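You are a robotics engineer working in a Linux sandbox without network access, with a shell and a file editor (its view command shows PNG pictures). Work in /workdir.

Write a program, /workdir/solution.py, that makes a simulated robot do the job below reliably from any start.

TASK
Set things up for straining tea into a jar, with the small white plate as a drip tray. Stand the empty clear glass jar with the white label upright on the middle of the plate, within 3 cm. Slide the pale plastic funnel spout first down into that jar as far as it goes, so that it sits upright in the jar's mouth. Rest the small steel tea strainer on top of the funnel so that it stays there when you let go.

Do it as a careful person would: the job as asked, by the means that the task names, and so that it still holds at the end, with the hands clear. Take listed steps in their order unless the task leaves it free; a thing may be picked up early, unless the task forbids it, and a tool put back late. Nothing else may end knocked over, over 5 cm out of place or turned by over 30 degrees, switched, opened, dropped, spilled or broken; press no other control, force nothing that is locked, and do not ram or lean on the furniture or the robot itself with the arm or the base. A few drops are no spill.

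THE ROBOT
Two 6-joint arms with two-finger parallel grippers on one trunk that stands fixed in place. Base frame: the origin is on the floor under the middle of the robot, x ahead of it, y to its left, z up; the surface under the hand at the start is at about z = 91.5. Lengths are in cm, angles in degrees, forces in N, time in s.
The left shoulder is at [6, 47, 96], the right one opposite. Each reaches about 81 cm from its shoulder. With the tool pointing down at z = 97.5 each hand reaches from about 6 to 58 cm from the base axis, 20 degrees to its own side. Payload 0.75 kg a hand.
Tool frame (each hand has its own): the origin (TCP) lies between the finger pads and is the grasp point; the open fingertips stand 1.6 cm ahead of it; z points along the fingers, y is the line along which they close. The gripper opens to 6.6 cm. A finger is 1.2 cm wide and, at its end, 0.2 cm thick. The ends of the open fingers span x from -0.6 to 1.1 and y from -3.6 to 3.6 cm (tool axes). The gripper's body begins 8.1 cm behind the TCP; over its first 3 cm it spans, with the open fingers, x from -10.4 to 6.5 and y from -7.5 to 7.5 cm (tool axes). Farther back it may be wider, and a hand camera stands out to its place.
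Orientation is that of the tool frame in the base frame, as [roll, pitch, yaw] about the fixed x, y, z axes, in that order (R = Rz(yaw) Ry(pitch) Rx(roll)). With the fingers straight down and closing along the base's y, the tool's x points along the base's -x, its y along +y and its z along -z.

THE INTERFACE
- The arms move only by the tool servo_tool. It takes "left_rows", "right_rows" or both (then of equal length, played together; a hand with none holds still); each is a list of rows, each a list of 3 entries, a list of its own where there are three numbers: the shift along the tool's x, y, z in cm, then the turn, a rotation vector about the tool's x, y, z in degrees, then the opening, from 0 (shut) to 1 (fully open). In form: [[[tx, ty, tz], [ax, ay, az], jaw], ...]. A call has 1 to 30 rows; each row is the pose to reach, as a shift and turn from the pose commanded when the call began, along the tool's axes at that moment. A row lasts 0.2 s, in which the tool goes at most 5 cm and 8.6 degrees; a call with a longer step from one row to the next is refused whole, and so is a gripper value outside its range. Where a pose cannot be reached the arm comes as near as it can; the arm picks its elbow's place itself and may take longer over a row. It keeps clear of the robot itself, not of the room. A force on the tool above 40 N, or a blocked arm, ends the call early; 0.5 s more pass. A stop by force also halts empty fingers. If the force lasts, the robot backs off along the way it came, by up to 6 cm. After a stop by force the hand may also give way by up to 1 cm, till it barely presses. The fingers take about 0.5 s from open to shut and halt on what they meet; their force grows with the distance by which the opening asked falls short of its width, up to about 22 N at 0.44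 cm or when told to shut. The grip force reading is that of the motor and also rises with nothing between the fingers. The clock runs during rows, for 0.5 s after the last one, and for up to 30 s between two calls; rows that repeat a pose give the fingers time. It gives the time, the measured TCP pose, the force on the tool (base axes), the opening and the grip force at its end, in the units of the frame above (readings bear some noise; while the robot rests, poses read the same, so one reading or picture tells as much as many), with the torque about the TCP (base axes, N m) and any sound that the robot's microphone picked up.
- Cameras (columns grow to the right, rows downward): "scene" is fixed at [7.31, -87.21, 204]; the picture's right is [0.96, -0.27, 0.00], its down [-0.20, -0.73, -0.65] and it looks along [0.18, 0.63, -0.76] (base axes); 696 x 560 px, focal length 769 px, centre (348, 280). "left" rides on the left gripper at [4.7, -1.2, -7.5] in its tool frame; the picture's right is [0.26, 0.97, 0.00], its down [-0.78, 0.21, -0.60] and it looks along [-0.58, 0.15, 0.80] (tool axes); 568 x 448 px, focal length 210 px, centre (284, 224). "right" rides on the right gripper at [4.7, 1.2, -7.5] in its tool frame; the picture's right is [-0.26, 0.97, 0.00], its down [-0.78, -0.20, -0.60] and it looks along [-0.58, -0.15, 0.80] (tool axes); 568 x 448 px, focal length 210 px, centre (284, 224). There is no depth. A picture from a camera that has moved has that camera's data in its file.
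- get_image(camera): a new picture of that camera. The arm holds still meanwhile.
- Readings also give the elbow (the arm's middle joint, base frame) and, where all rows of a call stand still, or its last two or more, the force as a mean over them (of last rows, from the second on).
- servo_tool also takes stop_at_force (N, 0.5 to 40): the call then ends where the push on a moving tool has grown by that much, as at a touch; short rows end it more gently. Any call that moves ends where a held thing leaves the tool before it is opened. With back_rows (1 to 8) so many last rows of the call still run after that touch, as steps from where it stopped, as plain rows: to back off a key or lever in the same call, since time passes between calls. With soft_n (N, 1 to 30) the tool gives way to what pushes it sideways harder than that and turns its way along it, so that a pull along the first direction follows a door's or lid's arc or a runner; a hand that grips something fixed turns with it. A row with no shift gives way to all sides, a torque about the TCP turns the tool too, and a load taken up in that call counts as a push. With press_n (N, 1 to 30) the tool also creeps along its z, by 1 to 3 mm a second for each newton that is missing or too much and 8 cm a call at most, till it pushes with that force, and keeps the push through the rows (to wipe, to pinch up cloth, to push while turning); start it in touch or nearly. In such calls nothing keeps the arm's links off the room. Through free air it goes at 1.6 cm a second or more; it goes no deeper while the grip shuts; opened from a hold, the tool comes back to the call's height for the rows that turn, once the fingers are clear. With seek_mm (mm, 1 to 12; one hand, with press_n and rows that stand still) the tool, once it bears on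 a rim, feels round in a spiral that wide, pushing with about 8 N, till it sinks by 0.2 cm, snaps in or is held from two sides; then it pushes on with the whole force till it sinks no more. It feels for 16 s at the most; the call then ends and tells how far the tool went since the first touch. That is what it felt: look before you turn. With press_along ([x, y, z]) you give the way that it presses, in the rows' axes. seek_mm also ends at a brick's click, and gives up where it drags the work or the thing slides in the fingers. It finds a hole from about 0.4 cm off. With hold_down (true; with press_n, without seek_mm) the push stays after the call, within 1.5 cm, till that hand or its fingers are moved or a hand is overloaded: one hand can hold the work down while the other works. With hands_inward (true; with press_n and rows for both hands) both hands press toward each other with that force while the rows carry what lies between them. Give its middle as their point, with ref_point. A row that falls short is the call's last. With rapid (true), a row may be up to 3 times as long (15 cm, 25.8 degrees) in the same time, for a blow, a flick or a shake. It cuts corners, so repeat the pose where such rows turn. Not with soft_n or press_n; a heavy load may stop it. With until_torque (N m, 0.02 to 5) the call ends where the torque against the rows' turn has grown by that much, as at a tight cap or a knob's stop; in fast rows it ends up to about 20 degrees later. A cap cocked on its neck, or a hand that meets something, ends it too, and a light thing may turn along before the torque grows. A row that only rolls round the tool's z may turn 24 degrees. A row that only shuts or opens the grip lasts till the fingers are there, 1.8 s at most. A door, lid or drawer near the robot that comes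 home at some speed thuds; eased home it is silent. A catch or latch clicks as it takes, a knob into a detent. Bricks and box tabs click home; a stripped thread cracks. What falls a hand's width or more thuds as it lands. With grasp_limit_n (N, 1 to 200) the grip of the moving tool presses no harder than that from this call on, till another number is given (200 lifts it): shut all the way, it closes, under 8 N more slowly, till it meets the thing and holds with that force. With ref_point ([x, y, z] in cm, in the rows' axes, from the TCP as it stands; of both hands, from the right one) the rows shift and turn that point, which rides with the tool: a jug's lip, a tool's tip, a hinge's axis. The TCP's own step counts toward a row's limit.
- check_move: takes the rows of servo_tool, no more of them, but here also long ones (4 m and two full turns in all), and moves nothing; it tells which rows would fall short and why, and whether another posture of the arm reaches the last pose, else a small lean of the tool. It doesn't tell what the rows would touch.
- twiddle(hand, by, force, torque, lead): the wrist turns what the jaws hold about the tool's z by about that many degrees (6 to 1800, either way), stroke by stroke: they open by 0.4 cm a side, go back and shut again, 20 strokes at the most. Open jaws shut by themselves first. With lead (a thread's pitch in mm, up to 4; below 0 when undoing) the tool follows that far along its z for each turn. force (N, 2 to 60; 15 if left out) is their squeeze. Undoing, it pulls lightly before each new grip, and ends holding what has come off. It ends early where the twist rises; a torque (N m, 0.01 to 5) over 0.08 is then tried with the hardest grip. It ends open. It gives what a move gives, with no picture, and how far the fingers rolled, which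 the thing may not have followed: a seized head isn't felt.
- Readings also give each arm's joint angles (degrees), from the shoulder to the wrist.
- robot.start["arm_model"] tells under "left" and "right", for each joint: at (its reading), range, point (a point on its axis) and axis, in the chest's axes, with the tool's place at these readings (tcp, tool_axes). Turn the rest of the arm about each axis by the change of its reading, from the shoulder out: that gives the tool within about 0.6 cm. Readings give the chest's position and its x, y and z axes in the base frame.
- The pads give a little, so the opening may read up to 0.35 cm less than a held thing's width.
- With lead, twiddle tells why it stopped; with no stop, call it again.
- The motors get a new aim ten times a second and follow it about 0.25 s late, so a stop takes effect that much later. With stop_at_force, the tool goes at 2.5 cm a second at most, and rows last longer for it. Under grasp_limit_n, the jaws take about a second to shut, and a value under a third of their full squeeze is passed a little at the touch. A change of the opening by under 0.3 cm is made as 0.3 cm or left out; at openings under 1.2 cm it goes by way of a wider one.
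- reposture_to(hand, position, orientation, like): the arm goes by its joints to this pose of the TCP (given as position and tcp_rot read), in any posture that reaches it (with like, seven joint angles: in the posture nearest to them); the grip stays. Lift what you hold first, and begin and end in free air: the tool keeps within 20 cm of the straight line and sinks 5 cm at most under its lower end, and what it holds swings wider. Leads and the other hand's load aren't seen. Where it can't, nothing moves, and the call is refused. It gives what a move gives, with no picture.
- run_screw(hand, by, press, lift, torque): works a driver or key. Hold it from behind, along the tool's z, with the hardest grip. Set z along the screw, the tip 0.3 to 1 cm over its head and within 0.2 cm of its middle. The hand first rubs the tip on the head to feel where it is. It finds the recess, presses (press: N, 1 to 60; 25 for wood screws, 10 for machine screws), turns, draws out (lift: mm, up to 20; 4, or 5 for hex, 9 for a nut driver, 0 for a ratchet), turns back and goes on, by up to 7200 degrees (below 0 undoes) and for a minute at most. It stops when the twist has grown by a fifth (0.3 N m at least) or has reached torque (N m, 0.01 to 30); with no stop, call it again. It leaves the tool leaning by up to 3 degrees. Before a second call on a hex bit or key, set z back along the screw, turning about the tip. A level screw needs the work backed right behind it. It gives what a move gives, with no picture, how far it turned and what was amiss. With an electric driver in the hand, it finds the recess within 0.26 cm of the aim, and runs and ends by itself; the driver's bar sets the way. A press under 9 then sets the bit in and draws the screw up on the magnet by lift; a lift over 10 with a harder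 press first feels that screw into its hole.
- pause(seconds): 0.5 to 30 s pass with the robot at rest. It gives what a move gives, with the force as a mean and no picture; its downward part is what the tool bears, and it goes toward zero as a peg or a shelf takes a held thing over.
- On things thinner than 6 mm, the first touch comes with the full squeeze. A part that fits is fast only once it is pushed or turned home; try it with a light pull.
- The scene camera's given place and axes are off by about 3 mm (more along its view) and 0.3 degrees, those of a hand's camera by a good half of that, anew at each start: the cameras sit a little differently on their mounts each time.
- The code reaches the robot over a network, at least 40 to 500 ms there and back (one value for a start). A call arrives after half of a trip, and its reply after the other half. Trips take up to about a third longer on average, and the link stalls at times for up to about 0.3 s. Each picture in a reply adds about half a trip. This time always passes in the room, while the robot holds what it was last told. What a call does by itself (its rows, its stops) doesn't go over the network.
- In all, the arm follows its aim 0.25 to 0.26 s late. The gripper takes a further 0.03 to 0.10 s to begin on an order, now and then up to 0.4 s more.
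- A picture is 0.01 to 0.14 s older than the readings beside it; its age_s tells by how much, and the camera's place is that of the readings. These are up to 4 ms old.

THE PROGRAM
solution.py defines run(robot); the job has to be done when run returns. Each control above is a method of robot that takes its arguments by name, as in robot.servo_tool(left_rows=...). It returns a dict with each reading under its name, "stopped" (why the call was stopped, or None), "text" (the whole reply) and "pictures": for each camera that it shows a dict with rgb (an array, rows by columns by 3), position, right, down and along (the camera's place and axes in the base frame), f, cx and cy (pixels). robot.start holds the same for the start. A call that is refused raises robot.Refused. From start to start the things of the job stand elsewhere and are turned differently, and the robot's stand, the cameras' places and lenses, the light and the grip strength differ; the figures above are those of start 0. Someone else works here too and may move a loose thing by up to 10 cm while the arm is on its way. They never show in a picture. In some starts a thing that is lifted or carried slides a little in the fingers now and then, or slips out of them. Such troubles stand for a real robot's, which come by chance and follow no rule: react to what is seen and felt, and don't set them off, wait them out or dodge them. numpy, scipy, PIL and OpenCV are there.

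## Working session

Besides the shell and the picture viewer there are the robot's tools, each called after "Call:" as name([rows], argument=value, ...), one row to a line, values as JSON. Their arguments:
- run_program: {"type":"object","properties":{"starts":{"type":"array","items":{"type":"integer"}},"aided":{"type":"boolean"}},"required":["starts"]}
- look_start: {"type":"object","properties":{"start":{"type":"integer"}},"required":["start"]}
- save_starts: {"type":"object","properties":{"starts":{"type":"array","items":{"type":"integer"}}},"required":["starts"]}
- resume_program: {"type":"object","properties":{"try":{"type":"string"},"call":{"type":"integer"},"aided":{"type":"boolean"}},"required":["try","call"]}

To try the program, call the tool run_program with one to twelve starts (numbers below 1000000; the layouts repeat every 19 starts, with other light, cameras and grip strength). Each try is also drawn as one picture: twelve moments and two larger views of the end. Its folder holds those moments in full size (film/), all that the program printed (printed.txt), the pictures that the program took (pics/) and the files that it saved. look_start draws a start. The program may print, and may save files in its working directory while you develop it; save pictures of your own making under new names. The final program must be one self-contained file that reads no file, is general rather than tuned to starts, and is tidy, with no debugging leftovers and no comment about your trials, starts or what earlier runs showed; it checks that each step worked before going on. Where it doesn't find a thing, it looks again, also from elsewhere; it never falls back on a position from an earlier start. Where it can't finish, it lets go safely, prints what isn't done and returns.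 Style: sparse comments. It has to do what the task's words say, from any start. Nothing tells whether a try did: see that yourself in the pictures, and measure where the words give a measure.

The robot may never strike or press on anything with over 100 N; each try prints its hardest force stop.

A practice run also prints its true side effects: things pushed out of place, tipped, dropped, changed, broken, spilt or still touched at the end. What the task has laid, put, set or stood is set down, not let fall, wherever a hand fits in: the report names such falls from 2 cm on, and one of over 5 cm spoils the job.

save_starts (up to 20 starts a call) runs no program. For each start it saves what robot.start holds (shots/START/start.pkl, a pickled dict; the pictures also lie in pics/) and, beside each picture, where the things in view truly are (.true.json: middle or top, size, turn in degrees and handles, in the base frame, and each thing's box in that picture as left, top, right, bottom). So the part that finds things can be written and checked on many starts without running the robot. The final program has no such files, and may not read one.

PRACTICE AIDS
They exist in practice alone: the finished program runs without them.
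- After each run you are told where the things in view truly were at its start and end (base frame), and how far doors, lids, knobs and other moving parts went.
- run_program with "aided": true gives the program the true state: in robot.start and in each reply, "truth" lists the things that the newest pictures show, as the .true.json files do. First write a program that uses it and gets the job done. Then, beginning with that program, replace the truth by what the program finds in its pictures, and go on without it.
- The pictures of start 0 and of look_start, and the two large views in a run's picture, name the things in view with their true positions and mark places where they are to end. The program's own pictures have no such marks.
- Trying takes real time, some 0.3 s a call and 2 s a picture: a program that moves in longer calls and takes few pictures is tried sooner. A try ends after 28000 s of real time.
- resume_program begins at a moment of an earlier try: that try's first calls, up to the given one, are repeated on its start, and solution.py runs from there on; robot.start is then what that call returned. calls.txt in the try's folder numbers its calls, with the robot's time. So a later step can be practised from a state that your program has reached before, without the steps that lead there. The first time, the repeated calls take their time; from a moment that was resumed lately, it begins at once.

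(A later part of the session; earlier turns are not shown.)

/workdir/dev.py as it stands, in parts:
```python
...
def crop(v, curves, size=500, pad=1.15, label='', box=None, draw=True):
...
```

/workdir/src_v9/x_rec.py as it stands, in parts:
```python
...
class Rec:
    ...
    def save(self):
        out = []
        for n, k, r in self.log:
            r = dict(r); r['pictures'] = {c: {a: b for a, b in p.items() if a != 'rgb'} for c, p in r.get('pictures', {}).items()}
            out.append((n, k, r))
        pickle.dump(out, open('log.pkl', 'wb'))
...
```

View /workdir/pics/m.png

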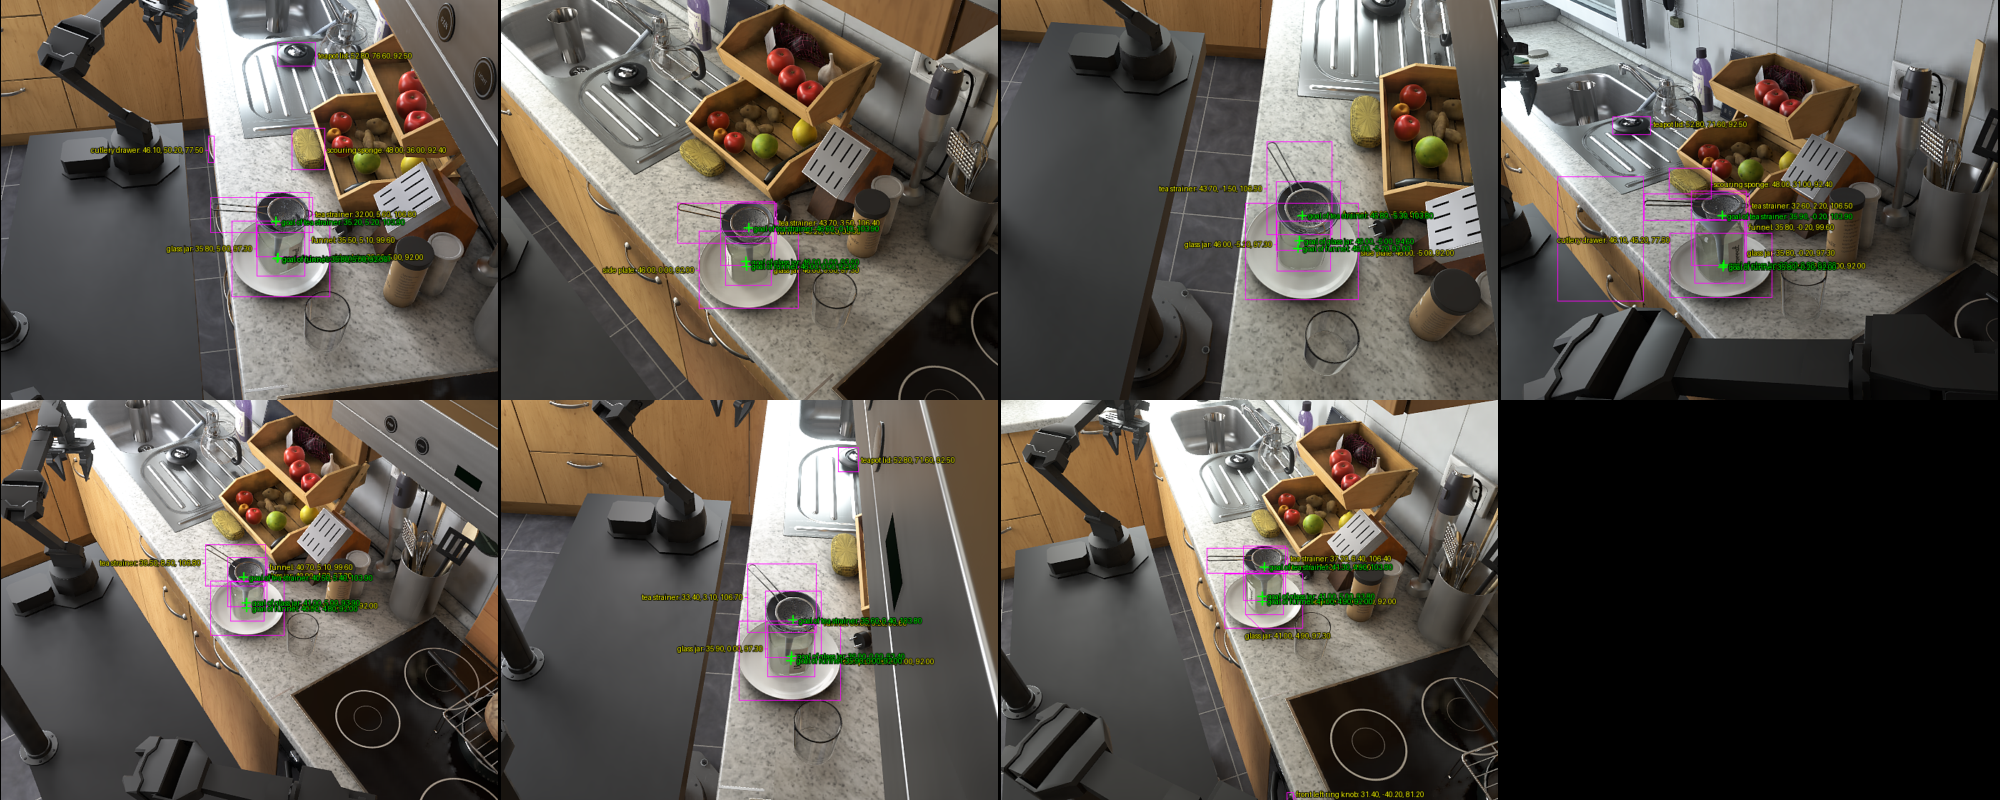

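Call:
run_program(starts=[156,157,158,159,160,161,162])

```text
start 156: the program ran to its end; ended at 392 s after 145 calls; force stops 0; side effects: none; picture: runs/055_start156/film.png
truly, at the start (base frame, cm): glass jar middle [41.7, 23.8, 96.7], turned 91.0 degrees; side plate middle [32.9, 4.9, 92.0], turned -178.0 degrees; funnel middle [41.0, -13.0, 99.0], turned -90.0 degrees; glass jar top [41.7, 23.8, 91.4], turned 91.0 degrees; tea strainer middle [29.5, 26.4, 93.4], turned 72.0 degrees; blender plug middle [51.2, 10.7, 92.7], turned -58.0 degrees; scouring sponge middle [48.0, 36.0, 92.4]; tomato middle [65.7, 19.0, 112.0], turned 61.0 degrees; tomato middle [55.4, 32.4, 95.4], turned 110.0 degrees; tomato middle [66.0, 25.2, 112.2], turned 9.0 degrees; cooling rack middle [62.8, -59.7, 95.7], turned -90.0 degrees; lime middle [59.6, 26.2, 96.0], turned -89.0 degrees; apricot middle [54.3, 36.6, 94.9], turned -90.0 degrees; rye loaf middle [65.0, -59.6, 103.0]; enamel pan middle [63.1, -51.7, 94.9], turned 88.0 degrees; salt lid middle [57.8, -6.2, 104.8], turned -142.0 degrees
truly, at the end (base frame, cm): glass jar middle [32.9, 4.9, 97.3], turned 97.0 degrees; side plate middle [32.9, 4.9, 92.0], turned -178.0 degrees; funnel middle [32.9, 4.8, 99.6], turned -88.0 degrees; glass jar top [32.9, 4.9, 92.0], turned 97.0 degrees; tea strainer middle [28.8, 5.0, 106.5], turned 1.0 degrees; rear right ring knob middle [26.4, -61.8, 81.2], turned to 0.0 degrees (shut 0.0, open 180.0); rear left ring knob middle [26.4, -54.6, 81.2], turned to 0.0 degrees (shut 0.0, open 180.0); oven heat knob middle [26.4, -69.0, 81.2], turned to 0.0 degrees (shut 0.0, open 220.0); front right ring knob middle [26.4, -47.4, 81.2], turned to 0.0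 degrees (shut 0.0, open 180.0); oven lamp knob middle [26.4, -76.2, 81.2], turned to 0.0 degrees (shut 0.0, open 60.0); front left ring knob middle [26.4, -40.2, 81.2], turned to 0.0 degrees (shut 0.0, open 180.0); teapot lid middle [52.8, 76.6, 92.5], turned -80.0 degrees; scouring sponge middle [48.0, 36.0, 92.4]; cutlery drawer middle [46.1, 50.2, 77.5], slid to 0.0 (shut 0.0, open 37.0)
truly, parts that move: cutlery drawer slides from 0 (shut) to 370 (open) mm: 0 at the start, 0 to 0 on the way, 0 at the end; front left ring knob turns from 0 (shut) to 180 (open) degrees: 0 at the start, 0 to 0 on the way, 0 at the end; front right ring knob turns from 0 (shut) to 180 (open) degrees: 0 at the start, 0 to 0 on the way, 0 at the end; rear left ring knob turns from 0 (shut) to 180 (open) degrees: 0 at the start, 0 to 0 on the way, 0 at the end; utensil drawer slides from 0 (shut) to 370 (open) mm: 0 at the start, 0 to 0 on the way, 0 at the end; blender button slides from 0 (shut) to 2 (open) mm: -0 at the start, -0 to -0 on the way, -0 at the end; rear right ring knob turns from 0 (shut) to 180 (open) degrees: 0 at the start, 0 to 0 on the way, 0 at the end; oven heat knob turns from 0 (shut) to 220 (open) degrees: 0 at the start, 0 to 0 on the way, 0 at the end
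Trying again: the strainer is not where it was.

start 157: the program ran to its end; ended at 315 s after 129 calls; force stops 0; side effects: none; picture: runs/055_start157/film.png
truly, at the start (base frame, cm): glass jar middle [47.8, 24.0, 96.7], turned 102.0 degrees; side plate middle [38.9, 4.6, 92.0], turned 6.0 degrees; funnel middle [46.0, -13.0, 99.0], turned -90.0 degrees; glass jar top [47.8, 24.0, 91.4], turned 102.0 degrees; tea strainer middle [36.1, 31.7, 93.4], turned -103.0 degrees; front right ring knob middle [31.4, -47.4, 81.2], turned to 0.0 degrees (shut 0.0, open 180.0); front left ring knob middle [31.4, -40.2, 81.2], turned to 0.0 degrees (shut 0.0, open 180.0); rear left ring knob middle [31.4, -54.6, 81.2], turned to 0.0 degrees (shut 0.0, open 180.0); rear right ring knob middle [31.4, -61.8, 81.2], turned to 0.0 degrees (shut 0.0, open 180.0); blender plug middle [56.2, 10.7, 92.7], turned -58.0 degrees; scouring sponge middle [53.0, 36.0, 92.4]; tomato middle [60.4, 32.4, 95.4], turned 110.0 degrees; oven heat knob middle [31.4, -69.0, 81.2], turned to 0.0 degrees (shut 0.0, open 220.0); tomato middle [70.7, 19.0, 112.0], turned 61.0 degrees; apricot middle [59.3, 36.6, 94.9], turned -90.0 degrees; tomato middle [71.0, 25.2, 112.2], turned 9.0 degrees
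truly, at the end (base frame, cm): glass jar middle [38.5, 4.9, 97.3], turned 128.0 degrees; side plate middle [38.9, 4.6, 92.0], turned 6.0 degrees; funnel middle [38.3, 5.0, 99.6], turned -88.0 degrees; glass jar top [38.5, 4.9, 92.0], turned 128.0 degrees; tea strainer middle [35.9, 7.9, 106.8], turned -50.0 degrees; rear right ring knob middle [31.4, -61.8, 81.2], turned to 0.0 degrees (shut 0.0, open 180.0); rear left ring knob middle [31.4, -54.6, 81.2], turned to 0.0 degrees (shut 0.0, open 180.0); oven heat knob middle [31.4, -69.0, 81.2], turned to 0.0 degrees (shut 0.0, open 220.0); front right ring knob middle [31.4, -47.4, 81.2], turned to 0.0 degrees (shut 0.0, open 180.0); oven lamp knob middle [31.4, -76.2, 81.2], turned to 0.0 degrees (shut 0.0, open 60.0); front left ring knob middle [31.4, -40.2, 81.2], turned to 0.0 degrees (shut 0.0, open 180.0)
truly, parts that move: front right ring knob turns from 0 (shut) to 180 (open) degrees: 0 at the start, 0 to 0 on the way, 0 at the end; front left ring knob turns from 0 (shut) to 180 (open) degrees: 0 at the start, 0 to 0 on the way, 0 at the end; rear left ring knob turns from 0 (shut) to 180 (open) degrees: 0 at the start, 0 to 0 on the way, 0 at the end; rear right ring knob turns from 0 (shut) to 180 (open) degrees: 0 at the start, 0 to 0 on the way, 0 at the end; oven heat knob turns from 0 (shut) to 220 (open) degrees: 0 at the start, 0 to 0 on the way, 0 at the end; oven lamp knob turns from 0 (shut) to 60 (open) degrees: 0 at the start, 0 to 0 on the way, 0 at the end; utensil drawer slides from 0 (shut) to 370 (open) mm: 0 at the start, 0 to 0 on the way, 0 at the end; blender button slides from 0 (shut) to 2 (open) mm: -0 at the start, -0 to -0 on the way, -0 at the end

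start 158: the program ran to its end; ended at 307 s after 131 calls; force stops 0; side effects: none; picture: runs/055_start158/film.png
truly, at the start (base frame, cm): glass jar middle [45.3, 7.4, 96.7], turned 174.0 degrees; side plate middle [41.0, -10.0, 92.0], turned -90.0 degrees; funnel middle [46.0, -28.0, 99.0], turned -90.0 degrees; glass jar top [45.3, 7.4, 91.4], turned 174.0 degrees; tea strainer middle [33.5, 17.6, 93.4], turned -93.0 degrees; tumbler middle [46.0, -28.0, 95.6], turned -90.0 degrees; salt lid middle [62.8, -21.2, 104.8], turned -142.0 degrees; teapot lid middle [57.8, 61.6, 92.5], turned -80.0 degrees; blender plug middle [56.2, -4.3, 92.7], turned -58.0 degrees; salt canister middle [62.8, -21.2, 98.1], turned -142.0 degrees; scouring sponge middle [53.0, 21.0, 92.4]
truly, at the end (base frame, cm): glass jar middle [40.7, -10.2, 97.3], turned -174.0 degrees; side plate middle [41.0, -10.0, 92.0], turned -90.0 degrees; funnel middle [40.9, -10.1, 99.6], turned -79.0 degrees; glass jar top [40.7, -10.2, 92.0], turned -174.0 degrees; tea strainer middle [39.3, -6.5, 106.6], turned -71.0 degrees; front right ring knob middle [31.4, -62.4, 81.2], turned to 0.0 degrees (shut 0.0, open 180.0); front left ring knob middle [31.4, -55.2, 81.2], turned to 0.0 degrees (shut 0.0, open 180.0); rear left ring knob middle [31.4, -69.6, 81.2], turned to 0.0 degrees (shut 0.0, open 180.0); rear right ring knob middle [31.4, -76.8, 81.2], turned to 0.0 degrees (shut 0.0, open 180.0); oven heat knob middle [31.4, -84.0, 81.2], turned to 0.0 degrees (shut 0.0, open 220.0); teapot lid middle [57.8, 61.6, 92.5], turned -80.0 degrees; tumbler middle [46.0, -28.0, 95.6], turned -90.0 degrees
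truly, parts that move: front right ring knob turns from 0 (shut) to 180 (open) degrees: 0 at the start, 0 to 0 on the way, 0 at the end; front left ring knob turns from 0 (shut) to 180 (open) degrees: 0 at the start, 0 to 0 on the way, 0 at the end; rear left ring knob turns from 0 (shut) to 180 (open) degrees: 0 at the start, 0 to 0 on the way, 0 at the end; rear right ring knob turns from 0 (shut) to 180 (open) degrees: 0 at the start, 0 to 0 on the way, 0 at the end; oven heat knob turns from 0 (shut) to 220 (open) degrees: 0 at the start, 0 to 0 on the way, 0 at the end; oven lamp knob turns from 0 (shut) to 60 (open) degrees: 0 at the start, 0 to 0 on the way, 0 at the end; utensil drawer slides from 0 (shut) to 370 (open) mm: 0 at the start, 0 to 0 on the way, 0 at the end; blender button slides from 0 (shut) to 2 (open) mm: -0 at the start, -0 to -0 on the way, -0 at the end

start 159: the program ran to its end; ended at 321 s after 139 calls; force stops 0; side effects: none; picture: runs/055_start159/film.png
truly, at the start (base frame, cm): glass jar middle [46.8, 22.7, 96.7], turned 43.0 degrees; side plate middle [41.0, 5.0, 92.0], turned -90.0 degrees; funnel middle [46.0, -13.0, 99.0], turned -90.0 degrees; glass jar top [46.8, 22.7, 91.4], turned 43.0 degrees; tea strainer middle [36.0, 27.0, 93.4], turned -90.0 degrees; front right ring knob middle [31.4, -47.4, 81.2], turned to 0.0 degrees (shut 0.0, open 180.0); front left ring knob middle [31.4, -40.2, 81.2], turned to 0.0 degrees (shut 0.0, open 180.0); rear left ring knob middle [31.4, -54.6, 81.2], turned to 0.0 degrees (shut 0.0, open 180.0); rear right ring knob middle [31.4, -61.8, 81.2], turned to 0.0 degrees (shut 0.0, open 180.0); blender plug middle [56.2, 10.7, 92.7], turned -58.0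 degrees; scouring sponge middle [53.0, 36.0, 92.4]; oven heat knob middle [31.4, -69.0, 81.2], turned to 0.0 degrees (shut 0.0, open 220.0); tomato middle [60.4, 32.4, 95.4], turned 110.0 degrees; tomato middle [70.7, 19.0, 112.0], turned 61.0 degrees; apricot middle [59.3, 36.6, 94.9], turned -90.0 degrees; lime middle [64.6, 26.2, 96.0], turned -89.0 degrees
truly, at the end (base frame, cm): glass jar middle [40.9, 4.9, 97.3], turned 48.0 degrees; side plate middle [41.0, 5.0, 92.0], turned -90.0 degrees; funnel middle [40.9, 4.8, 99.6], turned -107.0 degrees; glass jar top [40.9, 4.9, 92.0], turned 48.0 degrees; tea strainer middle [39.6, 8.7, 106.4], turned -69.0 degrees; rear right ring knob middle [31.4, -61.8, 81.2], turned to 0.0 degrees (shut 0.0, open 180.0); oven heat knob middle [31.4, -69.0, 81.2], turned to 0.0 degrees (shut 0.0, open 220.0); rear left ring knob middle [31.4, -54.6, 81.2], turned to 0.0 degrees (shut 0.0, open 180.0); oven lamp knob middle [31.4, -76.2, 81.2], turned to 0.0 degrees (shut 0.0, open 60.0); front right ring knob middle [31.4, -47.4, 81.2], turned to 0.0 degrees (shut 0.0, open 180.0); front left ring knob middle [31.4, -40.2, 81.2], turned to 0.0 degrees (shut 0.0, open 180.0)
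truly, parts that move: front right ring knob turns from 0 (shut) to 180 (open) degrees: 0 at the start, 0 to 0 on the way, 0 at the end; front left ring knob turns from 0 (shut) to 180 (open) degrees: 0 at the start, 0 to 0 on the way, 0 at the end; rear left ring knob turns from 0 (shut) to 180 (open) degrees: 0 at the start, 0 to 0 on the way, 0 at the end; rear right ring knob turns from 0 (shut) to 180 (open) degrees: 0 at the start, 0 to 0 on the way, 0 at the end; oven heat knob turns from 0 (shut) to 220 (open) degrees: 0 at the start, 0 to 0 on the way, 0 at the end; oven lamp knob turns from 0 (shut) to 60 (open) degrees: 0 at the start, 0 to 0 on the way, 0 at the end; utensil drawer slides from 0 (shut) to 370 (open) mm: 0 at the start, 0 to 0 on the way, 0 at the end; blender button slides from 0 (shut) to 2 (open) mm: -0 at the start, -0 to -0 on the way, -0 at the end

start 160: the program ran to its end; ended at 314 s after 131 calls; force stops 0; side effects: none; picture: runs/055_start160/film.png
truly, at the start (base frame, cm): glass jar middle [41.9, 18.2, 96.7], turned 145.0 degrees; side plate middle [33.7, -0.6, 92.0], turned -173.0 degrees; funnel middle [41.0, -18.0, 99.0], turned -90.0 degrees; glass jar top [41.9, 18.2, 91.4], turned 145.0 degrees; tea strainer middle [28.9, 25.6, 93.4], turned -84.0 degrees; blender plug middle [51.2, 5.7, 92.7], turned -58.0 degrees; tumbler middle [41.0, -18.0, 95.6], turned -90.0 degrees; scouring sponge middle [48.0, 31.0, 92.4]; tomato middle [65.7, 14.0, 112.0], turned 61.0 degrees; tomato middle [55.4, 27.4, 95.4], turned 110.0 degrees; tomato middle [66.0, 20.2, 112.2], turned 9.0 degrees; cooling rack middle [62.8, -64.7, 95.7], turned -90.0 degrees; lime middle [59.6, 21.2, 96.0], turned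 -89.0 degrees; salt lid middle [57.8, -11.2, 104.8], turned -142.0 degrees; rye loaf middle [65.0, -64.6, 103.0]; apricot middle [54.3, 31.6, 94.9], turned -90.0 degrees
truly, at the end (base frame, cm): glass jar middle [33.7, -0.8, 97.3], turned 151.0 degrees; side plate middle [33.7, -0.6, 92.0], turned -173.0 degrees; funnel middle [33.5, -0.7, 99.6], turned -86.0 degrees; glass jar top [33.7, -0.8, 92.0], turned 151.0 degrees; tea strainer middle [33.0, 3.3, 106.6], turned -80.0 degrees; rear left ring knob middle [26.4, -59.6, 81.2], turned to 0.0 degrees (shut 0.0, open 180.0); rear right ring knob middle [26.4, -66.8, 81.2], turned to 0.0 degrees (shut 0.0, open 180.0); front right ring knob middle [26.4, -52.4, 81.2], turned to 0.0 degrees (shut 0.0, open 180.0); oven heat knob middle [26.4, -74.0, 81.2], turned to 0.0 degrees (shut 0.0, open 220.0); front left ring knob middle [26.4, -45.2, 81.2], turned to 0.0 degrees (shut 0.0, open 180.0); oven lamp knob middle [26.4, -81.2, 81.2], turned to 0.0 degrees (shut 0.0, open 60.0); teapot lid middle [52.8, 71.6, 92.5], turned -80.0 degrees
truly, parts that move: front left ring knob turns from 0 (shut) to 180 (open) degrees: 0 at the start, 0 to 0 on the way, 0 at the end; front right ring knob turns from 0 (shut) to 180 (open) degrees: 0 at the start, 0 to 0 on the way, 0 at the end; utensil drawer slides from 0 (shut) to 370 (open) mm: 0 at the start, 0 to 0 on the way, 0 at the end; blender button slides from 0 (shut) to 2 (open) mm: -0 at the start, -0 to -0 on the way, -0 at the end; rear left ring knob turns from 0 (shut) to 180 (open) degrees: 0 at the start, 0 to 0 on the way, 0 at the end; cutlery drawer slides from 0 (shut) to 370 (open) mm: 0 at the start, 0 to 0 on the way, 0 at the end; rear right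 ring knob turns from 0 (shut) to 180 (open) degrees: 0 at the start, 0 to 0 on the way, 0 at the end; oven heat knob turns from 0 (shut) to 220 (open) degrees: 0 at the start, 0 to 0 on the way, 0 at the end

start 161: the program ran to its end; ended at 307 s after 129 calls; force stops 0; side effects: none; picture: runs/055_start161/film.png
truly, at the start (base frame, cm): glass jar middle [47.2, 17.6, 96.7], turned 179.0 degrees; side plate middle [41.0, 0.0, 92.0], turned -90.0 degrees; funnel middle [46.0, -18.0, 99.0], turned -90.0 degrees; glass jar top [47.2, 17.6, 91.4], turned 179.0 degrees; tea strainer middle [35.2, 25.5, 93.4], turned -96.0 degrees; front left ring knob middle [31.4, -45.2, 81.2], turned to 0.0 degrees (shut 0.0, open 180.0); front right ring knob middle [31.4, -52.4, 81.2], turned to 0.0 degrees (shut 0.0, open 180.0); rear left ring knob middle [31.4, -59.6, 81.2], turned to 0.0 degrees (shut 0.0, open 180.0); tumbler middle [46.0, -18.0, 95.6], turned -90.0 degrees; rear right ring knob middle [31.4, -66.8, 81.2], turned to 0.0 degrees (shut 0.0, open 180.0); blender plug middle [56.2, 5.7, 92.7], turned -58.0 degrees; scouring sponge middle [53.0, 31.0, 92.4]; tomato middle [60.4, 27.4, 95.4], turned 110.0 degrees; oven heat knob middle [31.4, -74.0, 81.2], turned to 0.0 degrees (shut 0.0, open 220.0); cooling rack middle [67.8, -64.7, 95.7], turned -90.0 degrees; apricot middle [59.3, 31.6, 94.9], turned -90.0 degrees
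truly, at the end (base frame, cm): glass jar middle [41.1, 0.5, 97.3], turned 175.0 degrees; side plate middle [41.0, 0.0, 92.0], turned -90.0 degrees; funnel middle [41.1, 0.4, 99.6], turned -87.0 degrees; glass jar top [41.1, 0.5, 92.0], turned 175.0 degrees; tea strainer middle [39.8, 4.3, 106.5], turned -70.0 degrees; rear left ring knob middle [31.4, -59.6, 81.2], turned to 0.0 degrees (shut 0.0, open 180.0); front right ring knob middle [31.4, -52.4, 81.2], turned to 0.0 degrees (shut 0.0, open 180.0); rear right ring knob middle [31.4, -66.8, 81.2], turned to 0.0 degrees (shut 0.0, open 180.0); front left ring knob middle [31.4, -45.2, 81.2], turned to 0.0 degrees (shut 0.0, open 180.0); oven heat knob middle [31.4, -74.0, 81.2], turned to 0.0 degrees (shut 0.0, open 220.0); oven lamp knob middle [31.4, -81.2, 81.2], turned to 0.0 degrees (shut 0.0, open 60.0); teapot lid middle [57.8, 71.6, 92.5], turned -80.0 degrees
truly, parts that move: front left ring knob turns from 0 (shut) to 180 (open) degrees: 0 at the start, 0 to 0 on the way, 0 at the end; front right ring knob turns from 0 (shut) to 180 (open) degrees: 0 at the start, 0 to 0 on the way, 0 at the end; rear left ring knob turns from 0 (shut) to 180 (open) degrees: 0 at the start, 0 to 0 on the way, 0 at the end; rear right ring knob turns from 0 (shut) to 180 (open) degrees: 0 at the start, 0 to 0 on the way, 0 at the end; oven heat knob turns from 0 (shut) to 220 (open) degrees: 0 at the start, 0 to 0 on the way, 0 at the end; oven lamp knob turns from 0 (shut) to 60 (open) degrees: 0 at the start, 0 to 0 on the way, 0 at the end; utensil drawer slides from 0 (shut) to 370 (open) mm: 0 at the start, 0 to 0 on the way, 0 at the end; blender button slides from 0 (shut) to 2 (open) mm: -0 at the start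, -0 to -0 on the way, -0 at the end

start 162: the program ran to its end; ended at 395 s after 156 calls; force stops 0; side effects: none; picture: runs/055_start162/film.png
truly, at the start (base frame, cm): glass jar middle [48.2, 8.0, 96.7], turned -99.0 degrees; side plate middle [41.0, -10.0, 92.0], turned -90.0 degrees; funnel middle [46.0, -28.0, 99.0], turned -90.0 degrees; glass jar top [48.2, 8.0, 91.4], turned -99.0 degrees; tea strainer middle [33.3, 15.5, 93.4], turned -83.0 degrees; tumbler middle [46.0, -28.0, 95.6], turned -90.0 degrees; salt lid middle [62.8, -21.2, 104.8], turned -142.0 degrees; blender plug middle [56.2, -4.3, 92.7], turned -58.0 degrees; teapot lid middle [57.8, 61.6, 92.5], turned -80.0 degrees; salt canister middle [62.8, -21.2, 98.1], turned -142.0 degrees; scouring sponge middle [53.0, 21.0, 92.4]; tomato middle [62.0, 25.8, 95.5], turned 160.0 degrees
truly, at the end (base frame, cm): glass jar middle [40.9, -10.1, 97.3], turned -65.0 degrees; side plate middle [41.0, -10.0, 92.0], turned -90.0 degrees; funnel middle [40.9, -10.3, 99.6], turned -83.0 degrees; glass jar top [40.9, -10.1, 92.0], turned -65.0 degrees; tea strainer middle [38.1, -6.8, 106.4], turned -50.0 degrees; front right ring knob middle [31.4, -62.4, 81.2], turned to 0.0 degrees (shut 0.0, open 180.0); front left ring knob middle [31.4, -55.2, 81.2], turned to 0.0 degrees (shut 0.0, open 180.0); rear left ring knob middle [31.4, -69.6, 81.2], turned to 0.0 degrees (shut 0.0, open 180.0); rear right ring knob middle [31.4, -76.8, 81.2], turned to 0.0 degrees (shut 0.0, open 180.0); oven heat knob middle [31.4, -84.0, 81.2], turned to 0.0 degrees (shut 0.0, open 220.0); teapot lid middle [57.8, 61.6, 92.5], turned -80.0 degrees; oven lamp knob middle [31.4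, -91.2, 81.2], turned to 0.0 degrees (shut 0.0, open 60.0)
truly, parts that move: front right ring knob turns from 0 (shut) to 180 (open) degrees: 0 at the start, 0 to 0 on the way, 0 at the end; front left ring knob turns from 0 (shut) to 180 (open) degrees: 0 at the start, 0 to 0 on the way, 0 at the end; rear left ring knob turns from 0 (shut) to 180 (open) degrees: 0 at the start, 0 to 0 on the way, 0 at the end; rear right ring knob turns from 0 (shut) to 180 (open) degrees: 0 at the start, 0 to 0 on the way, 0 at the end; oven heat knob turns from 0 (shut) to 220 (open) degrees: 0 at the start, 0 to 0 on the way, 0 at the end; oven lamp knob turns from 0 (shut) to 60 (open) degrees: 0 at the start, 0 to 0 on the way, 0 at the end; utensil drawer slides from 0 (shut) to 370 (open) mm: 0 at the start, 0 to 0 on the way, 0 at the end; blender button slides from 0 (shut) to 2 (open) mm: -0 at the start, -0 to -0 on the way, -0 at the end
Trying again: the strainer is not where it was.
```

```bash
cd /workdir; python3 - <<'E'
from PIL import Image
ims=[Image.open(f'runs/055_start{s}/film.png').crop((70,600,570,1000)) for s in range(156,163)]
W=Image.new('RGB',(2000,800))
for i,im in enumerate(ims): W.paste(im,(500*(i%4),400*(i//4)))
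W.save('pics/m.png')
E
```

```text
(no output)
```

View /workdir/pics/m.png

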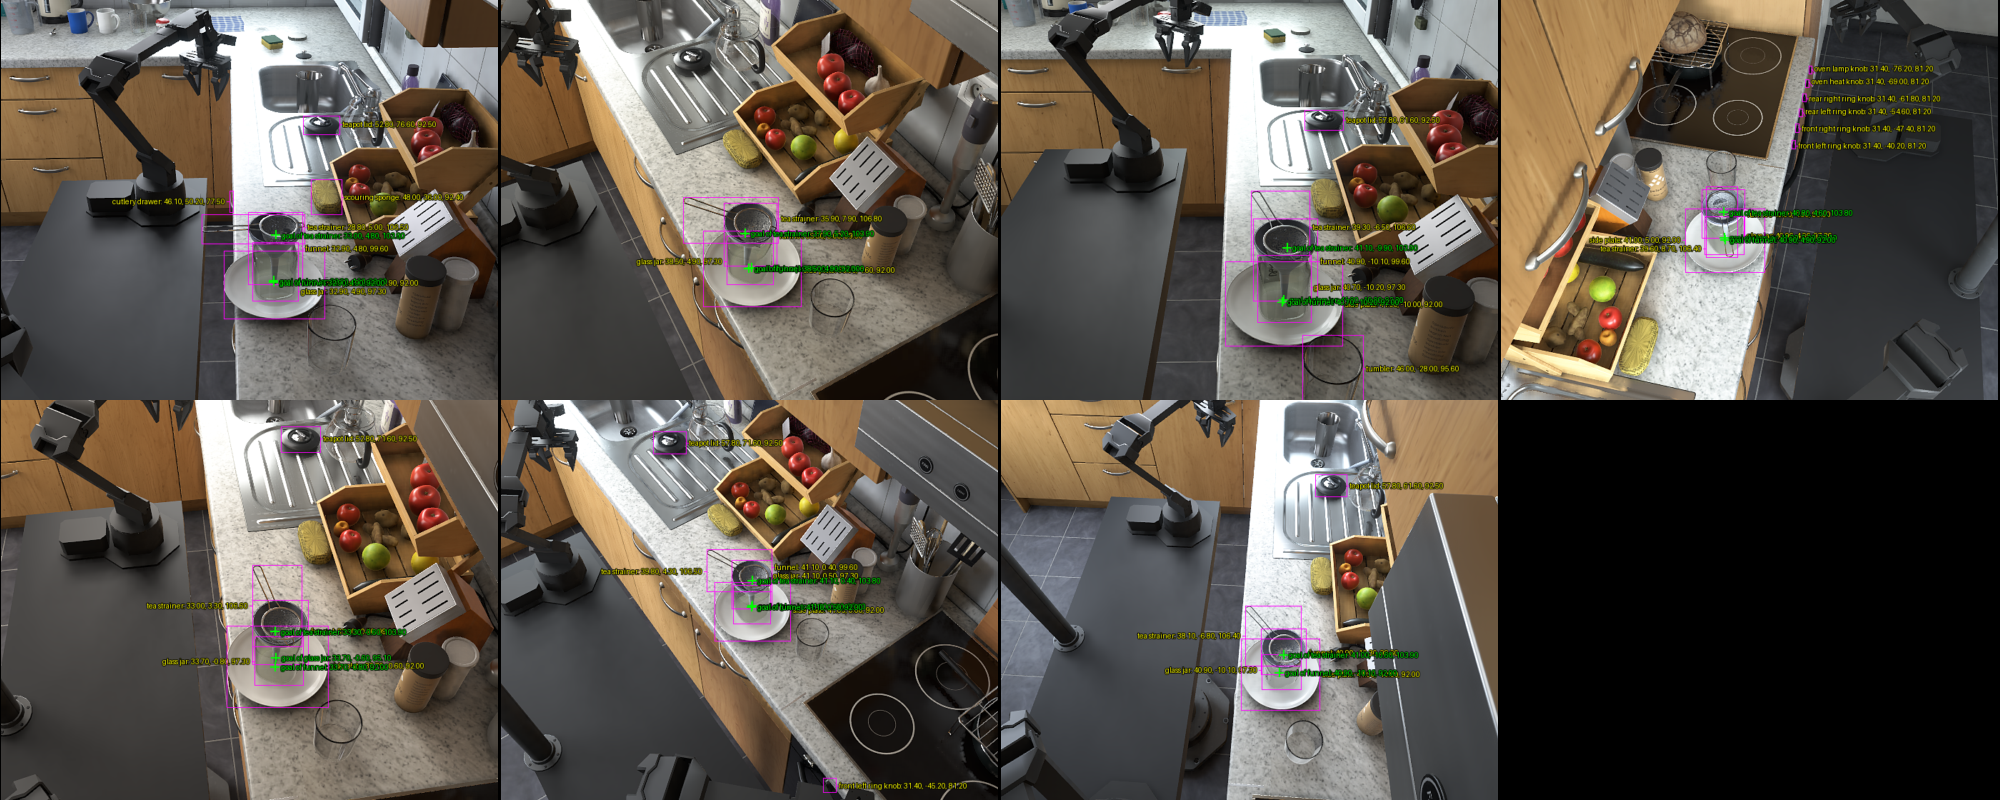

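Call:
run_program(starts=[163,164,165,166,167])

```text
start 163: the program ran to its end; ended at 653 s after 238 calls; force stops 0; side effects: tea strainer on the floor; picture: runs/056_start163/film.png
truly, at the start (base frame, cm): glass jar middle [42.7, 31.5, 96.7], turned 3.0 degrees; side plate middle [39.5, 9.2, 92.0], turned -177.0 degrees; funnel middle [46.0, -8.0, 99.0], turned -90.0 degrees; glass jar top [42.7, 31.5, 91.4], turned 3.0 degrees; tea strainer middle [33.8, 31.0, 93.4], turned -89.0 degrees; rear left ring knob middle [31.4, -49.6, 81.2], turned to 0.0 degrees (shut 0.0, open 180.0); front right ring knob middle [31.4, -42.4, 81.2], turned to 0.0 degrees (shut 0.0, open 180.0); rear right ring knob middle [31.4, -56.8, 81.2], turned to 0.0 degrees (shut 0.0, open 180.0); front left ring knob middle [31.4, -35.2, 81.2], turned to 0.0 degrees (shut 0.0, open 180.0); blender plug middle [56.2, 15.7, 92.7], turned -58.0 degrees; oven heat knob middle [31.4, -64.0, 81.2], turned to 0.0 degrees (shut 0.0, open 220.0); scouring sponge middle [53.0, 41.0, 92.4]; cooling rack middle [67.8, -54.7, 95.7], turned -90.0 degrees; oven lamp knob middle [31.4, -71.2, 81.2], turned to 0.0 degrees (shut 0.0, open 60.0); tomato middle [60.4, 37.4, 95.4], turned 110.0 degrees; tumbler middle [46.0, -8.0, 95.6], turned -90.0 degrees
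truly, at the end (base frame, cm): glass jar middle [39.1, 9.1, 97.3], turned 27.0 degrees; side plate middle [39.5, 9.2, 92.0], turned -177.0 degrees; funnel middle [39.1, 9.0, 99.6], turned -102.0 degrees; tea strainer middle [7.1, 26.3, 4.2], turned 59.0 degrees; rear right ring knob middle [31.4, -56.8, 81.2], turned to 0.0 degrees (shut 0.0, open 180.0); oven heat knob middle [31.4, -64.0, 81.2], turned to 0.0 degrees (shut 0.0, open 220.0); rear left ring knob middle [31.4, -49.6, 81.2], turned to 0.0 degrees (shut 0.0, open 180.0); oven lamp knob middle [31.4, -71.2, 81.2], turned to 0.0 degrees (shut 0.0, open 60.0); front right ring knob middle [31.4, -42.4, 81.2], turned to 0.0 degrees (shut 0.0, open 180.0); scouring sponge middle [53.0, 41.0, 92.4]
truly, parts that move: rear left ring knob turns from 0 (shut) to 180 (open) degrees: 0 at the start, 0 to 0 on the way, 0 at the end; front right ring knob turns from 0 (shut) to 180 (open) degrees: 0 at the start, 0 to 0 on the way, 0 at the end; rear right ring knob turns from 0 (shut) to 180 (open) degrees: 0 at the start, 0 to 0 on the way, 0 at the end; front left ring knob turns from 0 (shut) to 180 (open) degrees: 0 at the start, 0 to 0 on the way, 0 at the end; oven heat knob turns from 0 (shut) to 220 (open) degrees: 0 at the start, 0 to 0 on the way, 0 at the end; oven lamp knob turns from 0 (shut) to 60 (open) degrees: 0 at the start, 0 to 0 on the way, 0 at the end; utensil drawer slides from 0 (shut) to 370 (open) mm: 0 at the start, 0 to 0 on the way, 0 at the end; blender button slides from 0 (shut) to 2 (open) mm: -0 at the start, -0 to -0 on the way, -0 at the end
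Trying again: the jar slipped.
Trying again: the strainer is out of reach.
Trying again: the strainer is out of reach.
Trying again: the strainer is out of reach.
Trying again: the strainer is out of reach.
Trying again: the strainer is out of reach.
Trying again: the strainer is out of reach.
Trying again: the strainer is out of reach.
Trying again: the strainer is out of reach.
Stopping: the strainer is out of reach.
Not done: the strainer does not rest on the upright funnel.

start 164: the program ran to its end; ended at 351 s after 150 calls; force stops 0; side effects: none; picture: runs/056_start164/film.png
truly, at the start (base frame, cm): glass jar middle [40.4, 19.7, 96.7], turned 175.0 degrees; side plate middle [36.0, 0.0, 92.0], turned -90.0 degrees; funnel middle [41.0, -18.0, 99.0], turned -90.0 degrees; glass jar top [40.4, 19.7, 91.4], turned 175.0 degrees; tea strainer middle [31.0, 22.0, 93.4], turned -90.0 degrees; blender plug middle [51.2, 5.7, 92.7], turned -58.0 degrees; tumbler middle [41.0, -18.0, 95.6], turned -90.0 degrees; scouring sponge middle [48.0, 31.0, 92.4]; tomato middle [65.7, 14.0, 112.0], turned 61.0 degrees; tomato middle [55.4, 27.4, 95.4], turned 110.0 degrees; tomato middle [66.0, 20.2, 112.2], turned 9.0 degrees; cooling rack middle [62.8, -64.7, 95.7], turned -90.0 degrees; lime middle [59.6, 21.2, 96.0], turned -89.0 degrees; apricot middle [54.3, 31.6, 94.9], turned -90.0 degrees; rye loaf middle [65.0, -64.6, 103.0]; salt lid middle [57.8, -11.2, 104.8], turned -142.0 degrees
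truly, at the end (base frame, cm): glass jar middle [35.9, 0.0, 97.3], turned 177.0 degrees; side plate middle [36.0, 0.0, 92.0], turned -90.0 degrees; funnel middle [35.7, 0.2, 99.6], turned -91.0 degrees; glass jar top [35.9, 0.0, 92.0], turned 177.0 degrees; tea strainer middle [36.2, 4.3, 106.7], turned -91.0 degrees; rear left ring knob middle [26.4, -59.6, 81.2], turned to 0.0 degrees (shut 0.0, open 180.0); rear right ring knob middle [26.4, -66.8, 81.2], turned to 0.0 degrees (shut 0.0, open 180.0); front right ring knob middle [26.4, -52.4, 81.2], turned to 0.0 degrees (shut 0.0, open 180.0); oven heat knob middle [26.4, -74.0, 81.2], turned to 0.0 degrees (shut 0.0, open 220.0); front left ring knob middle [26.4, -45.2, 81.2], turned to 0.0 degrees (shut 0.0, open 180.0); oven lamp knob middle [26.4, -81.2, 81.2], turned to 0.0 degrees (shut 0.0, open 60.0)
truly, parts that move: front left ring knob turns from 0 (shut) to 180 (open) degrees: 0 at the start, 0 to 0 on the way, 0 at the end; front right ring knob turns from 0 (shut) to 180 (open) degrees: 0 at the start, 0 to 0 on the way, 0 at the end; utensil drawer slides from 0 (shut) to 370 (open) mm: 0 at the start, 0 to 0 on the way, 0 at the end; blender button slides from 0 (shut) to 2 (open) mm: -0 at the start, -0 to -0 on the way, -0 at the end; cutlery drawer slides from 0 (shut) to 370 (open) mm: 0 at the start, 0 to 0 on the way, 0 at the end; rear left ring knob turns from 0 (shut) to 180 (open) degrees: 0 at the start, 0 to 0 on the way, 0 at the end; rear right ring knob turns from 0 (shut) to 180 (open) degrees: 0 at the start, 0 to 0 on the way, 0 at the end; oven heat knob turns from 0 (shut) to 220 (open) degrees: 0 at the start, 0 to 0 on the way, 0 at the end
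Trying again: the strainer is not where it was.

start 165: the program ran to its end; ended at 330 s after 136 calls; force stops 0; side effects: none; picture: runs/056_start165/film.png
truly, at the start (base frame, cm): glass jar middle [47.1, 19.5, 96.7], turned -91.0 degrees; side plate middle [41.0, 0.0, 92.0], turned -90.0 degrees; funnel middle [46.0, -18.0, 99.0], turned -90.0 degrees; glass jar top [47.1, 19.5, 91.4], turned -91.0 degrees; tea strainer middle [36.0, 26.9, 93.4], turned 76.0 degrees; front left ring knob middle [31.4, -45.2, 81.2], turned to 0.0 degrees (shut 0.0, open 180.0); front right ring knob middle [31.4, -52.4, 81.2], turned to 0.0 degrees (shut 0.0, open 180.0); rear left ring knob middle [31.4, -59.6, 81.2], turned to 0.0 degrees (shut 0.0, open 180.0); tumbler middle [46.0, -18.0, 95.6], turned -90.0 degrees; rear right ring knob middle [31.4, -66.8, 81.2], turned to 0.0 degrees (shut 0.0, open 180.0); blender plug middle [56.2, 5.7, 92.7], turned -58.0 degrees; scouring sponge middle [53.0, 31.0, 92.4]; oven heat knob middle [31.4, -74.0, 81.2], turned to 0.0 degrees (shut 0.0, open 220.0); tomato middle [60.4, 27.4, 95.4], turned 110.0 degrees; cooling rack middle [67.8, -64.7, 95.7], turned -90.0 degrees
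truly, at the end (base frame, cm): glass jar middle [41.1, 0.0, 97.3], turned -85.0 degrees; side plate middle [41.0, 0.0, 92.0], turned -90.0 degrees; funnel middle [41.2, -0.1, 99.6], turned -90.0 degrees; glass jar top [41.1, 0.0, 92.0], turned -85.0 degrees; tea strainer middle [36.8, 0.6, 106.4], turned -10.0 degrees; rear left ring knob middle [31.4, -59.6, 81.2], turned to 0.0 degrees (shut 0.0, open 180.0); rear right ring knob middle [31.4, -66.8, 81.2], turned to 0.0 degrees (shut 0.0, open 180.0); front right ring knob middle [31.4, -52.4, 81.2], turned to 0.0 degrees (shut 0.0, open 180.0); oven heat knob middle [31.4, -74.0, 81.2], turned to 0.0 degrees (shut 0.0, open 220.0); front left ring knob middle [31.4, -45.2, 81.2], turned to 0.0 degrees (shut 0.0, open 180.0); oven lamp knob middle [31.4, -81.2, 81.2], turned to 0.0 degrees (shut 0.0, open 60.0)
truly, parts that move: front left ring knob turns from 0 (shut) to 180 (open) degrees: 0 at the start, 0 to 0 on the way, 0 at the end; front right ring knob turns from 0 (shut) to 180 (open) degrees: 0 at the start, 0 to 0 on the way, 0 at the end; rear left ring knob turns from 0 (shut) to 180 (open) degrees: 0 at the start, 0 to 0 on the way, 0 at the end; rear right ring knob turns from 0 (shut) to 180 (open) degrees: 0 at the start, 0 to 0 on the way, 0 at the end; oven heat knob turns from 0 (shut) to 220 (open) degrees: 0 at the start, 0 to 0 on the way, 0 at the end; oven lamp knob turns from 0 (shut) to 60 (open) degrees: 0 at the start, 0 to 0 on the way, 0 at the end; utensil drawer slides from 0 (shut) to 370 (open) mm: 0 at the start, 0 to 0 on the way, 0 at the end; blender button slides from 0 (shut) to 2 (open) mm: -0 at the start, -0 to -0 on the way, -0 at the end

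start 166: the program ran to its end; ended at 318 s after 131 calls; force stops 0; side effects: none; picture: runs/056_start166/film.png
truly, at the start (base frame, cm): glass jar middle [42.2, 13.0, 96.7], turned 22.0 degrees; side plate middle [34.3, -5.8, 92.0], turned 2.0 degrees; funnel middle [41.0, -23.0, 99.0], turned -90.0 degrees; glass jar top [42.2, 13.0, 91.4], turned 22.0 degrees; tea strainer middle [31.0, 17.0, 93.4], turned -90.0 degrees; tumbler middle [41.0, -23.0, 95.6], turned -90.0 degrees; salt lid middle [57.8, -16.2, 104.8], turned -142.0 degrees; scouring sponge middle [48.0, 26.0, 92.4]; blender plug middle [51.2, 0.7, 92.7], turned -58.0 degrees; salt canister middle [57.8, -16.2, 98.1], turned -142.0 degrees; tomato middle [57.0, 30.8, 95.5], turned 160.0 degrees; apricot middle [54.3, 26.6, 94.9], turned -90.0 degrees; teapot lid middle [52.8, 66.6, 92.5], turned -80.0 degrees; tomato middle [55.4, 22.4, 95.4], turned 110.0 degrees; glass teapot middle [65.5, 57.8, 96.9], turned -84.0 degrees; icing sugar tub middle [64.5, -14.7, 97.4], turned -120.0 degrees
truly, at the end (base frame, cm): glass jar middle [34.4, -5.6, 97.3], turned 25.0 degrees; side plate middle [34.3, -5.8, 92.0], turned 2.0 degrees; funnel middle [34.5, -5.2, 99.6], turned -93.0 degrees; glass jar top [34.4, -5.6, 92.0], turned 25.0 degrees; tea strainer middle [32.9, -1.8, 106.9], turned -69.0 degrees; rear left ring knob middle [26.4, -64.6, 81.2], turned to 0.0 degrees (shut 0.0, open 180.0); front right ring knob middle [26.4, -57.4, 81.2], turned to 0.0 degrees (shut 0.0, open 180.0); rear right ring knob middle [26.4, -71.8, 81.2], turned to 0.0 degrees (shut 0.0, open 180.0); front left ring knob middle [26.4, -50.2, 81.2], turned to 0.0 degrees (shut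 0.0, open 180.0); oven heat knob middle [26.4, -79.0, 81.2], turned to 0.0 degrees (shut 0.0, open 220.0); oven lamp knob middle [26.4, -86.2, 81.2], turned to 0.0 degrees (shut 0.0, open 60.0); teapot lid middle [52.8, 66.6, 92.5], turned -80.0 degrees
truly, parts that move: front right ring knob turns from 0 (shut) to 180 (open) degrees: 0 at the start, 0 to 0 on the way, 0 at the end; rear left ring knob turns from 0 (shut) to 180 (open) degrees: 0 at the start, 0 to 0 on the way, 0 at the end; front left ring knob turns from 0 (shut) to 180 (open) degrees: 0 at the start, 0 to 0 on the way, 0 at the end; rear right ring knob turns from 0 (shut) to 180 (open) degrees: 0 at the start, 0 to 0 on the way, 0 at the end; oven heat knob turns from 0 (shut) to 220 (open) degrees: 0 at the start, 0 to 0 on the way, 0 at the end; utensil drawer slides from 0 (shut) to 370 (open) mm: 0 at the start, 0 to 0 on the way, 0 at the end; blender button slides from 0 (shut) to 2 (open) mm: -0 at the start, -0 to -0 on the way, -0 at the end; cutlery drawer slides from 0 (shut) to 370 (open) mm: 0 at the start, 0 to 0 on the way, 0 at the end

start 167: the program ran to its end; ended at 331 s after 131 calls; force stops 0; side effects: none; picture: runs/056_start167/film.png
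truly, at the start (base frame, cm): glass jar middle [47.7, 18.3, 96.7], turned 19.0 degrees; side plate middle [41.0, 0.0, 92.0], turned -90.0 degrees; funnel middle [46.0, -18.0, 99.0], turned -90.0 degrees; glass jar top [47.7, 18.3, 91.4], turned 19.0 degrees; tea strainer middle [34.4, 23.5, 93.4], turned 90.0 degrees; front left ring knob middle [31.4, -45.2, 81.2], turned to 0.0 degrees (shut 0.0, open 180.0); front right ring knob middle [31.4, -52.4, 81.2], turned to 0.0 degrees (shut 0.0, open 180.0); rear left ring knob middle [31.4, -59.6, 81.2], turned to 0.0 degrees (shut 0.0, open 180.0); scouring sponge middle [53.0, 31.0, 92.4]; blender plug middle [56.2, 5.7, 92.7], turned -58.0 degrees; tumbler middle [46.0, -18.0, 95.6], turned -90.0 degrees; tomato middle [60.4, 27.4, 95.4], turned 110.0 degrees; rear right ring knob middle [31.4, -66.8, 81.2], turned to 0.0 degrees (shut 0.0, open 180.0); apricot middle [59.3, 31.6, 94.9], turned -90.0 degrees; tomato middle [70.7, 14.0, 112.0], turned 61.0 degrees; lime middle [64.6, 21.2, 96.0], turned -89.0 degrees
truly, at the end (base frame, cm): glass jar middle [40.9, 0.2, 97.3], turned 20.0 degrees; side plate middle [41.0, 0.0, 92.0], turned -90.0 degrees; funnel middle [40.5, 0.2, 99.6], turned -100.0 degrees; glass jar top [40.9, 0.2, 92.0], turned 20.0 degrees; tea strainer middle [37.7, 2.3, 106.7], turned -30.0 degrees; rear left ring knob middle [31.4, -59.6, 81.2], turned to 0.0 degrees (shut 0.0, open 180.0); rear right ring knob middle [31.4, -66.8, 81.2], turned to 0.0 degrees (shut 0.0, open 180.0); front right ring knob middle [31.4, -52.4, 81.2], turned to 0.0 degrees (shut 0.0, open 180.0); oven heat knob middle [31.4, -74.0, 81.2], turned to 0.0 degrees (shut 0.0, open 220.0); front left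 ring knob middle [31.4, -45.2, 81.2], turned to 0.0 degrees (shut 0.0, open 180.0); oven lamp knob middle [31.4, -81.2, 81.2], turned to 0.0 degrees (shut 0.0, open 60.0)
truly, parts that move: front left ring knob turns from 0 (shut) to 180 (open) degrees: 0 at the start, 0 to 0 on the way, 0 at the end; front right ring knob turns from 0 (shut) to 180 (open) degrees: 0 at the start, 0 to 0 on the way, 0 at the end; rear left ring knob turns from 0 (shut) to 180 (open) degrees: 0 at the start, 0 to 0 on the way, 0 at the end; rear right ring knob turns from 0 (shut) to 180 (open) degrees: 0 at the start, 0 to 0 on the way, 0 at the end; oven heat knob turns from 0 (shut) to 220 (open) degrees: 0 at the start, 0 to 0 on the way, 0 at the end; oven lamp knob turns from 0 (shut) to 60 (open) degrees: 0 at the start, 0 to 0 on the way, 0 at the end; utensil drawer slides from 0 (shut) to 370 (open) mm: 0 at the start, 0 to 0 on the way, 0 at the end; blender button slides from 0 (shut) to 2 (open) mm: -0 at the start, -0 to -0 on the way, -0 at the end
```

```bash
cd /workdir; sed -n 1,90p runs/056_start163/calls.txt | cut -c1-150 | grep -v "^$" | head -100; ls runs/056_start163/pics | head -50 | tr '\n' ' '
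```

```text
1 3.0 s servo_tool
2 5.8 s servo_tool
3 6.0 s get_image
4 6.4 s get_image
5 10.4 s servo_tool
6 10.7 s get_image
7 13.2 s servo_tool
8 13.5 s get_image
9 15.9 s servo_tool
10 16.1 s get_image
11 21.1 s servo_tool
12 25.4 s servo_tool
13 25.7 s get_image
14 28.1 s servo_tool
15 28.3 s get_image
16 31.1 s servo_tool
17 31.3 s get_image
18 37.4 s servo_tool
19 37.6 s get_image
20 63.5 s servo_tool
21 63.8 s get_image
22 64.8 s get_image
23 69.2 s servo_tool
24 69.4 s get_image
25 70.2 s get_image
26 73.5 s servo_tool
27 74.7 s servo_tool
28 74.9 s get_image
29 75.5 s get_image
30 80.5 s servo_tool
31 81.7 s servo_tool
32 83.2 s servo_tool
33 85.2 s servo_tool
34 85.4 s get_image
35 86.0 s get_image
36 89.5 s servo_tool
37 91.0 s servo_tool
38 93.0 s servo_tool
39 95.6 s servo_tool
40 95.8 s get_image
41 99.6 s servo_tool
42 99.8 s get_image
43 100.8 s get_image
44 108.7 s servo_tool
45 108.9 s get_image
46 110.0 s get_image
47 113.6 s servo_tool
48 113.8 s get_image
49 114.7 s get_image
50 118.7 s servo_tool
51 118.9 s get_image
52 119.6 s get_image
53 125.0 s servo_tool
54 126.2 s servo_tool
55 127.7 s servo_tool
56 129.7 s servo_tool
57 129.9 s get_image
58 130.6 s get_image
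59 135.9 s servo_tool
60 142.2 s servo_tool
61 142.5 s get_image
62 143.3 s get_image
63 144.2 s get_image
64 149.4 s servo_tool
65 149.6 s get_image
66 150.3 s get_image
67 151.2 s get_image
68 157.8 s servo_tool
69 159.1 s servo_tool
70 161.1 s servo_tool
71 163.9 s servo_tool
72 164.2 s get_image
73 165.1 s get_image
74 165.9 s get_image
75 174.1 s servo_tool
76 176.9 s servo_tool
77 177.2 s get_image
78 178.3 s get_image
79 187.3 s servo_tool
80 187.5 s get_image
81 188.5 s get_image
82 193.5 s servo_tool
83 193.7 s get_image
84 194.6 s get_image
85 200.0 s servo_tool
86 201.1 s servo_tool
87 202.2 s servo_tool
88 203.8 s servo_tool
89 206.5 s servo_tool
90 207.7 s servo_tool
000_left.json 000_left.png 000_right.json 000_right.png 000_scene.json 000_scene.png 004_scene.json 004_scene.png 005_scene.json 005_scene.png 007_left.json 007_left.png 010_left.json 010_left.png 012_left.json 012_left.png 016_right.json 016_right.png 019_right.json 019_right.png 021_right.json 021_right.png 024_scene.json 024_scene.png 027_left.json 027_left.png 028_scene.json 028_scene.png 030_left.json 030_left.png 031_scene.json 031_scene.png 034_left.json 034_left.png 035_scene.json 035_scene.png 041_left.json 041_left.png 042_scene.json 042_scene.png 048_left.json 048_left.png 051_left.json 051_left.png 052_scene.json 052_scene.png 055_left.json 055_left.png 056_scene.json 056_scene.png 
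```

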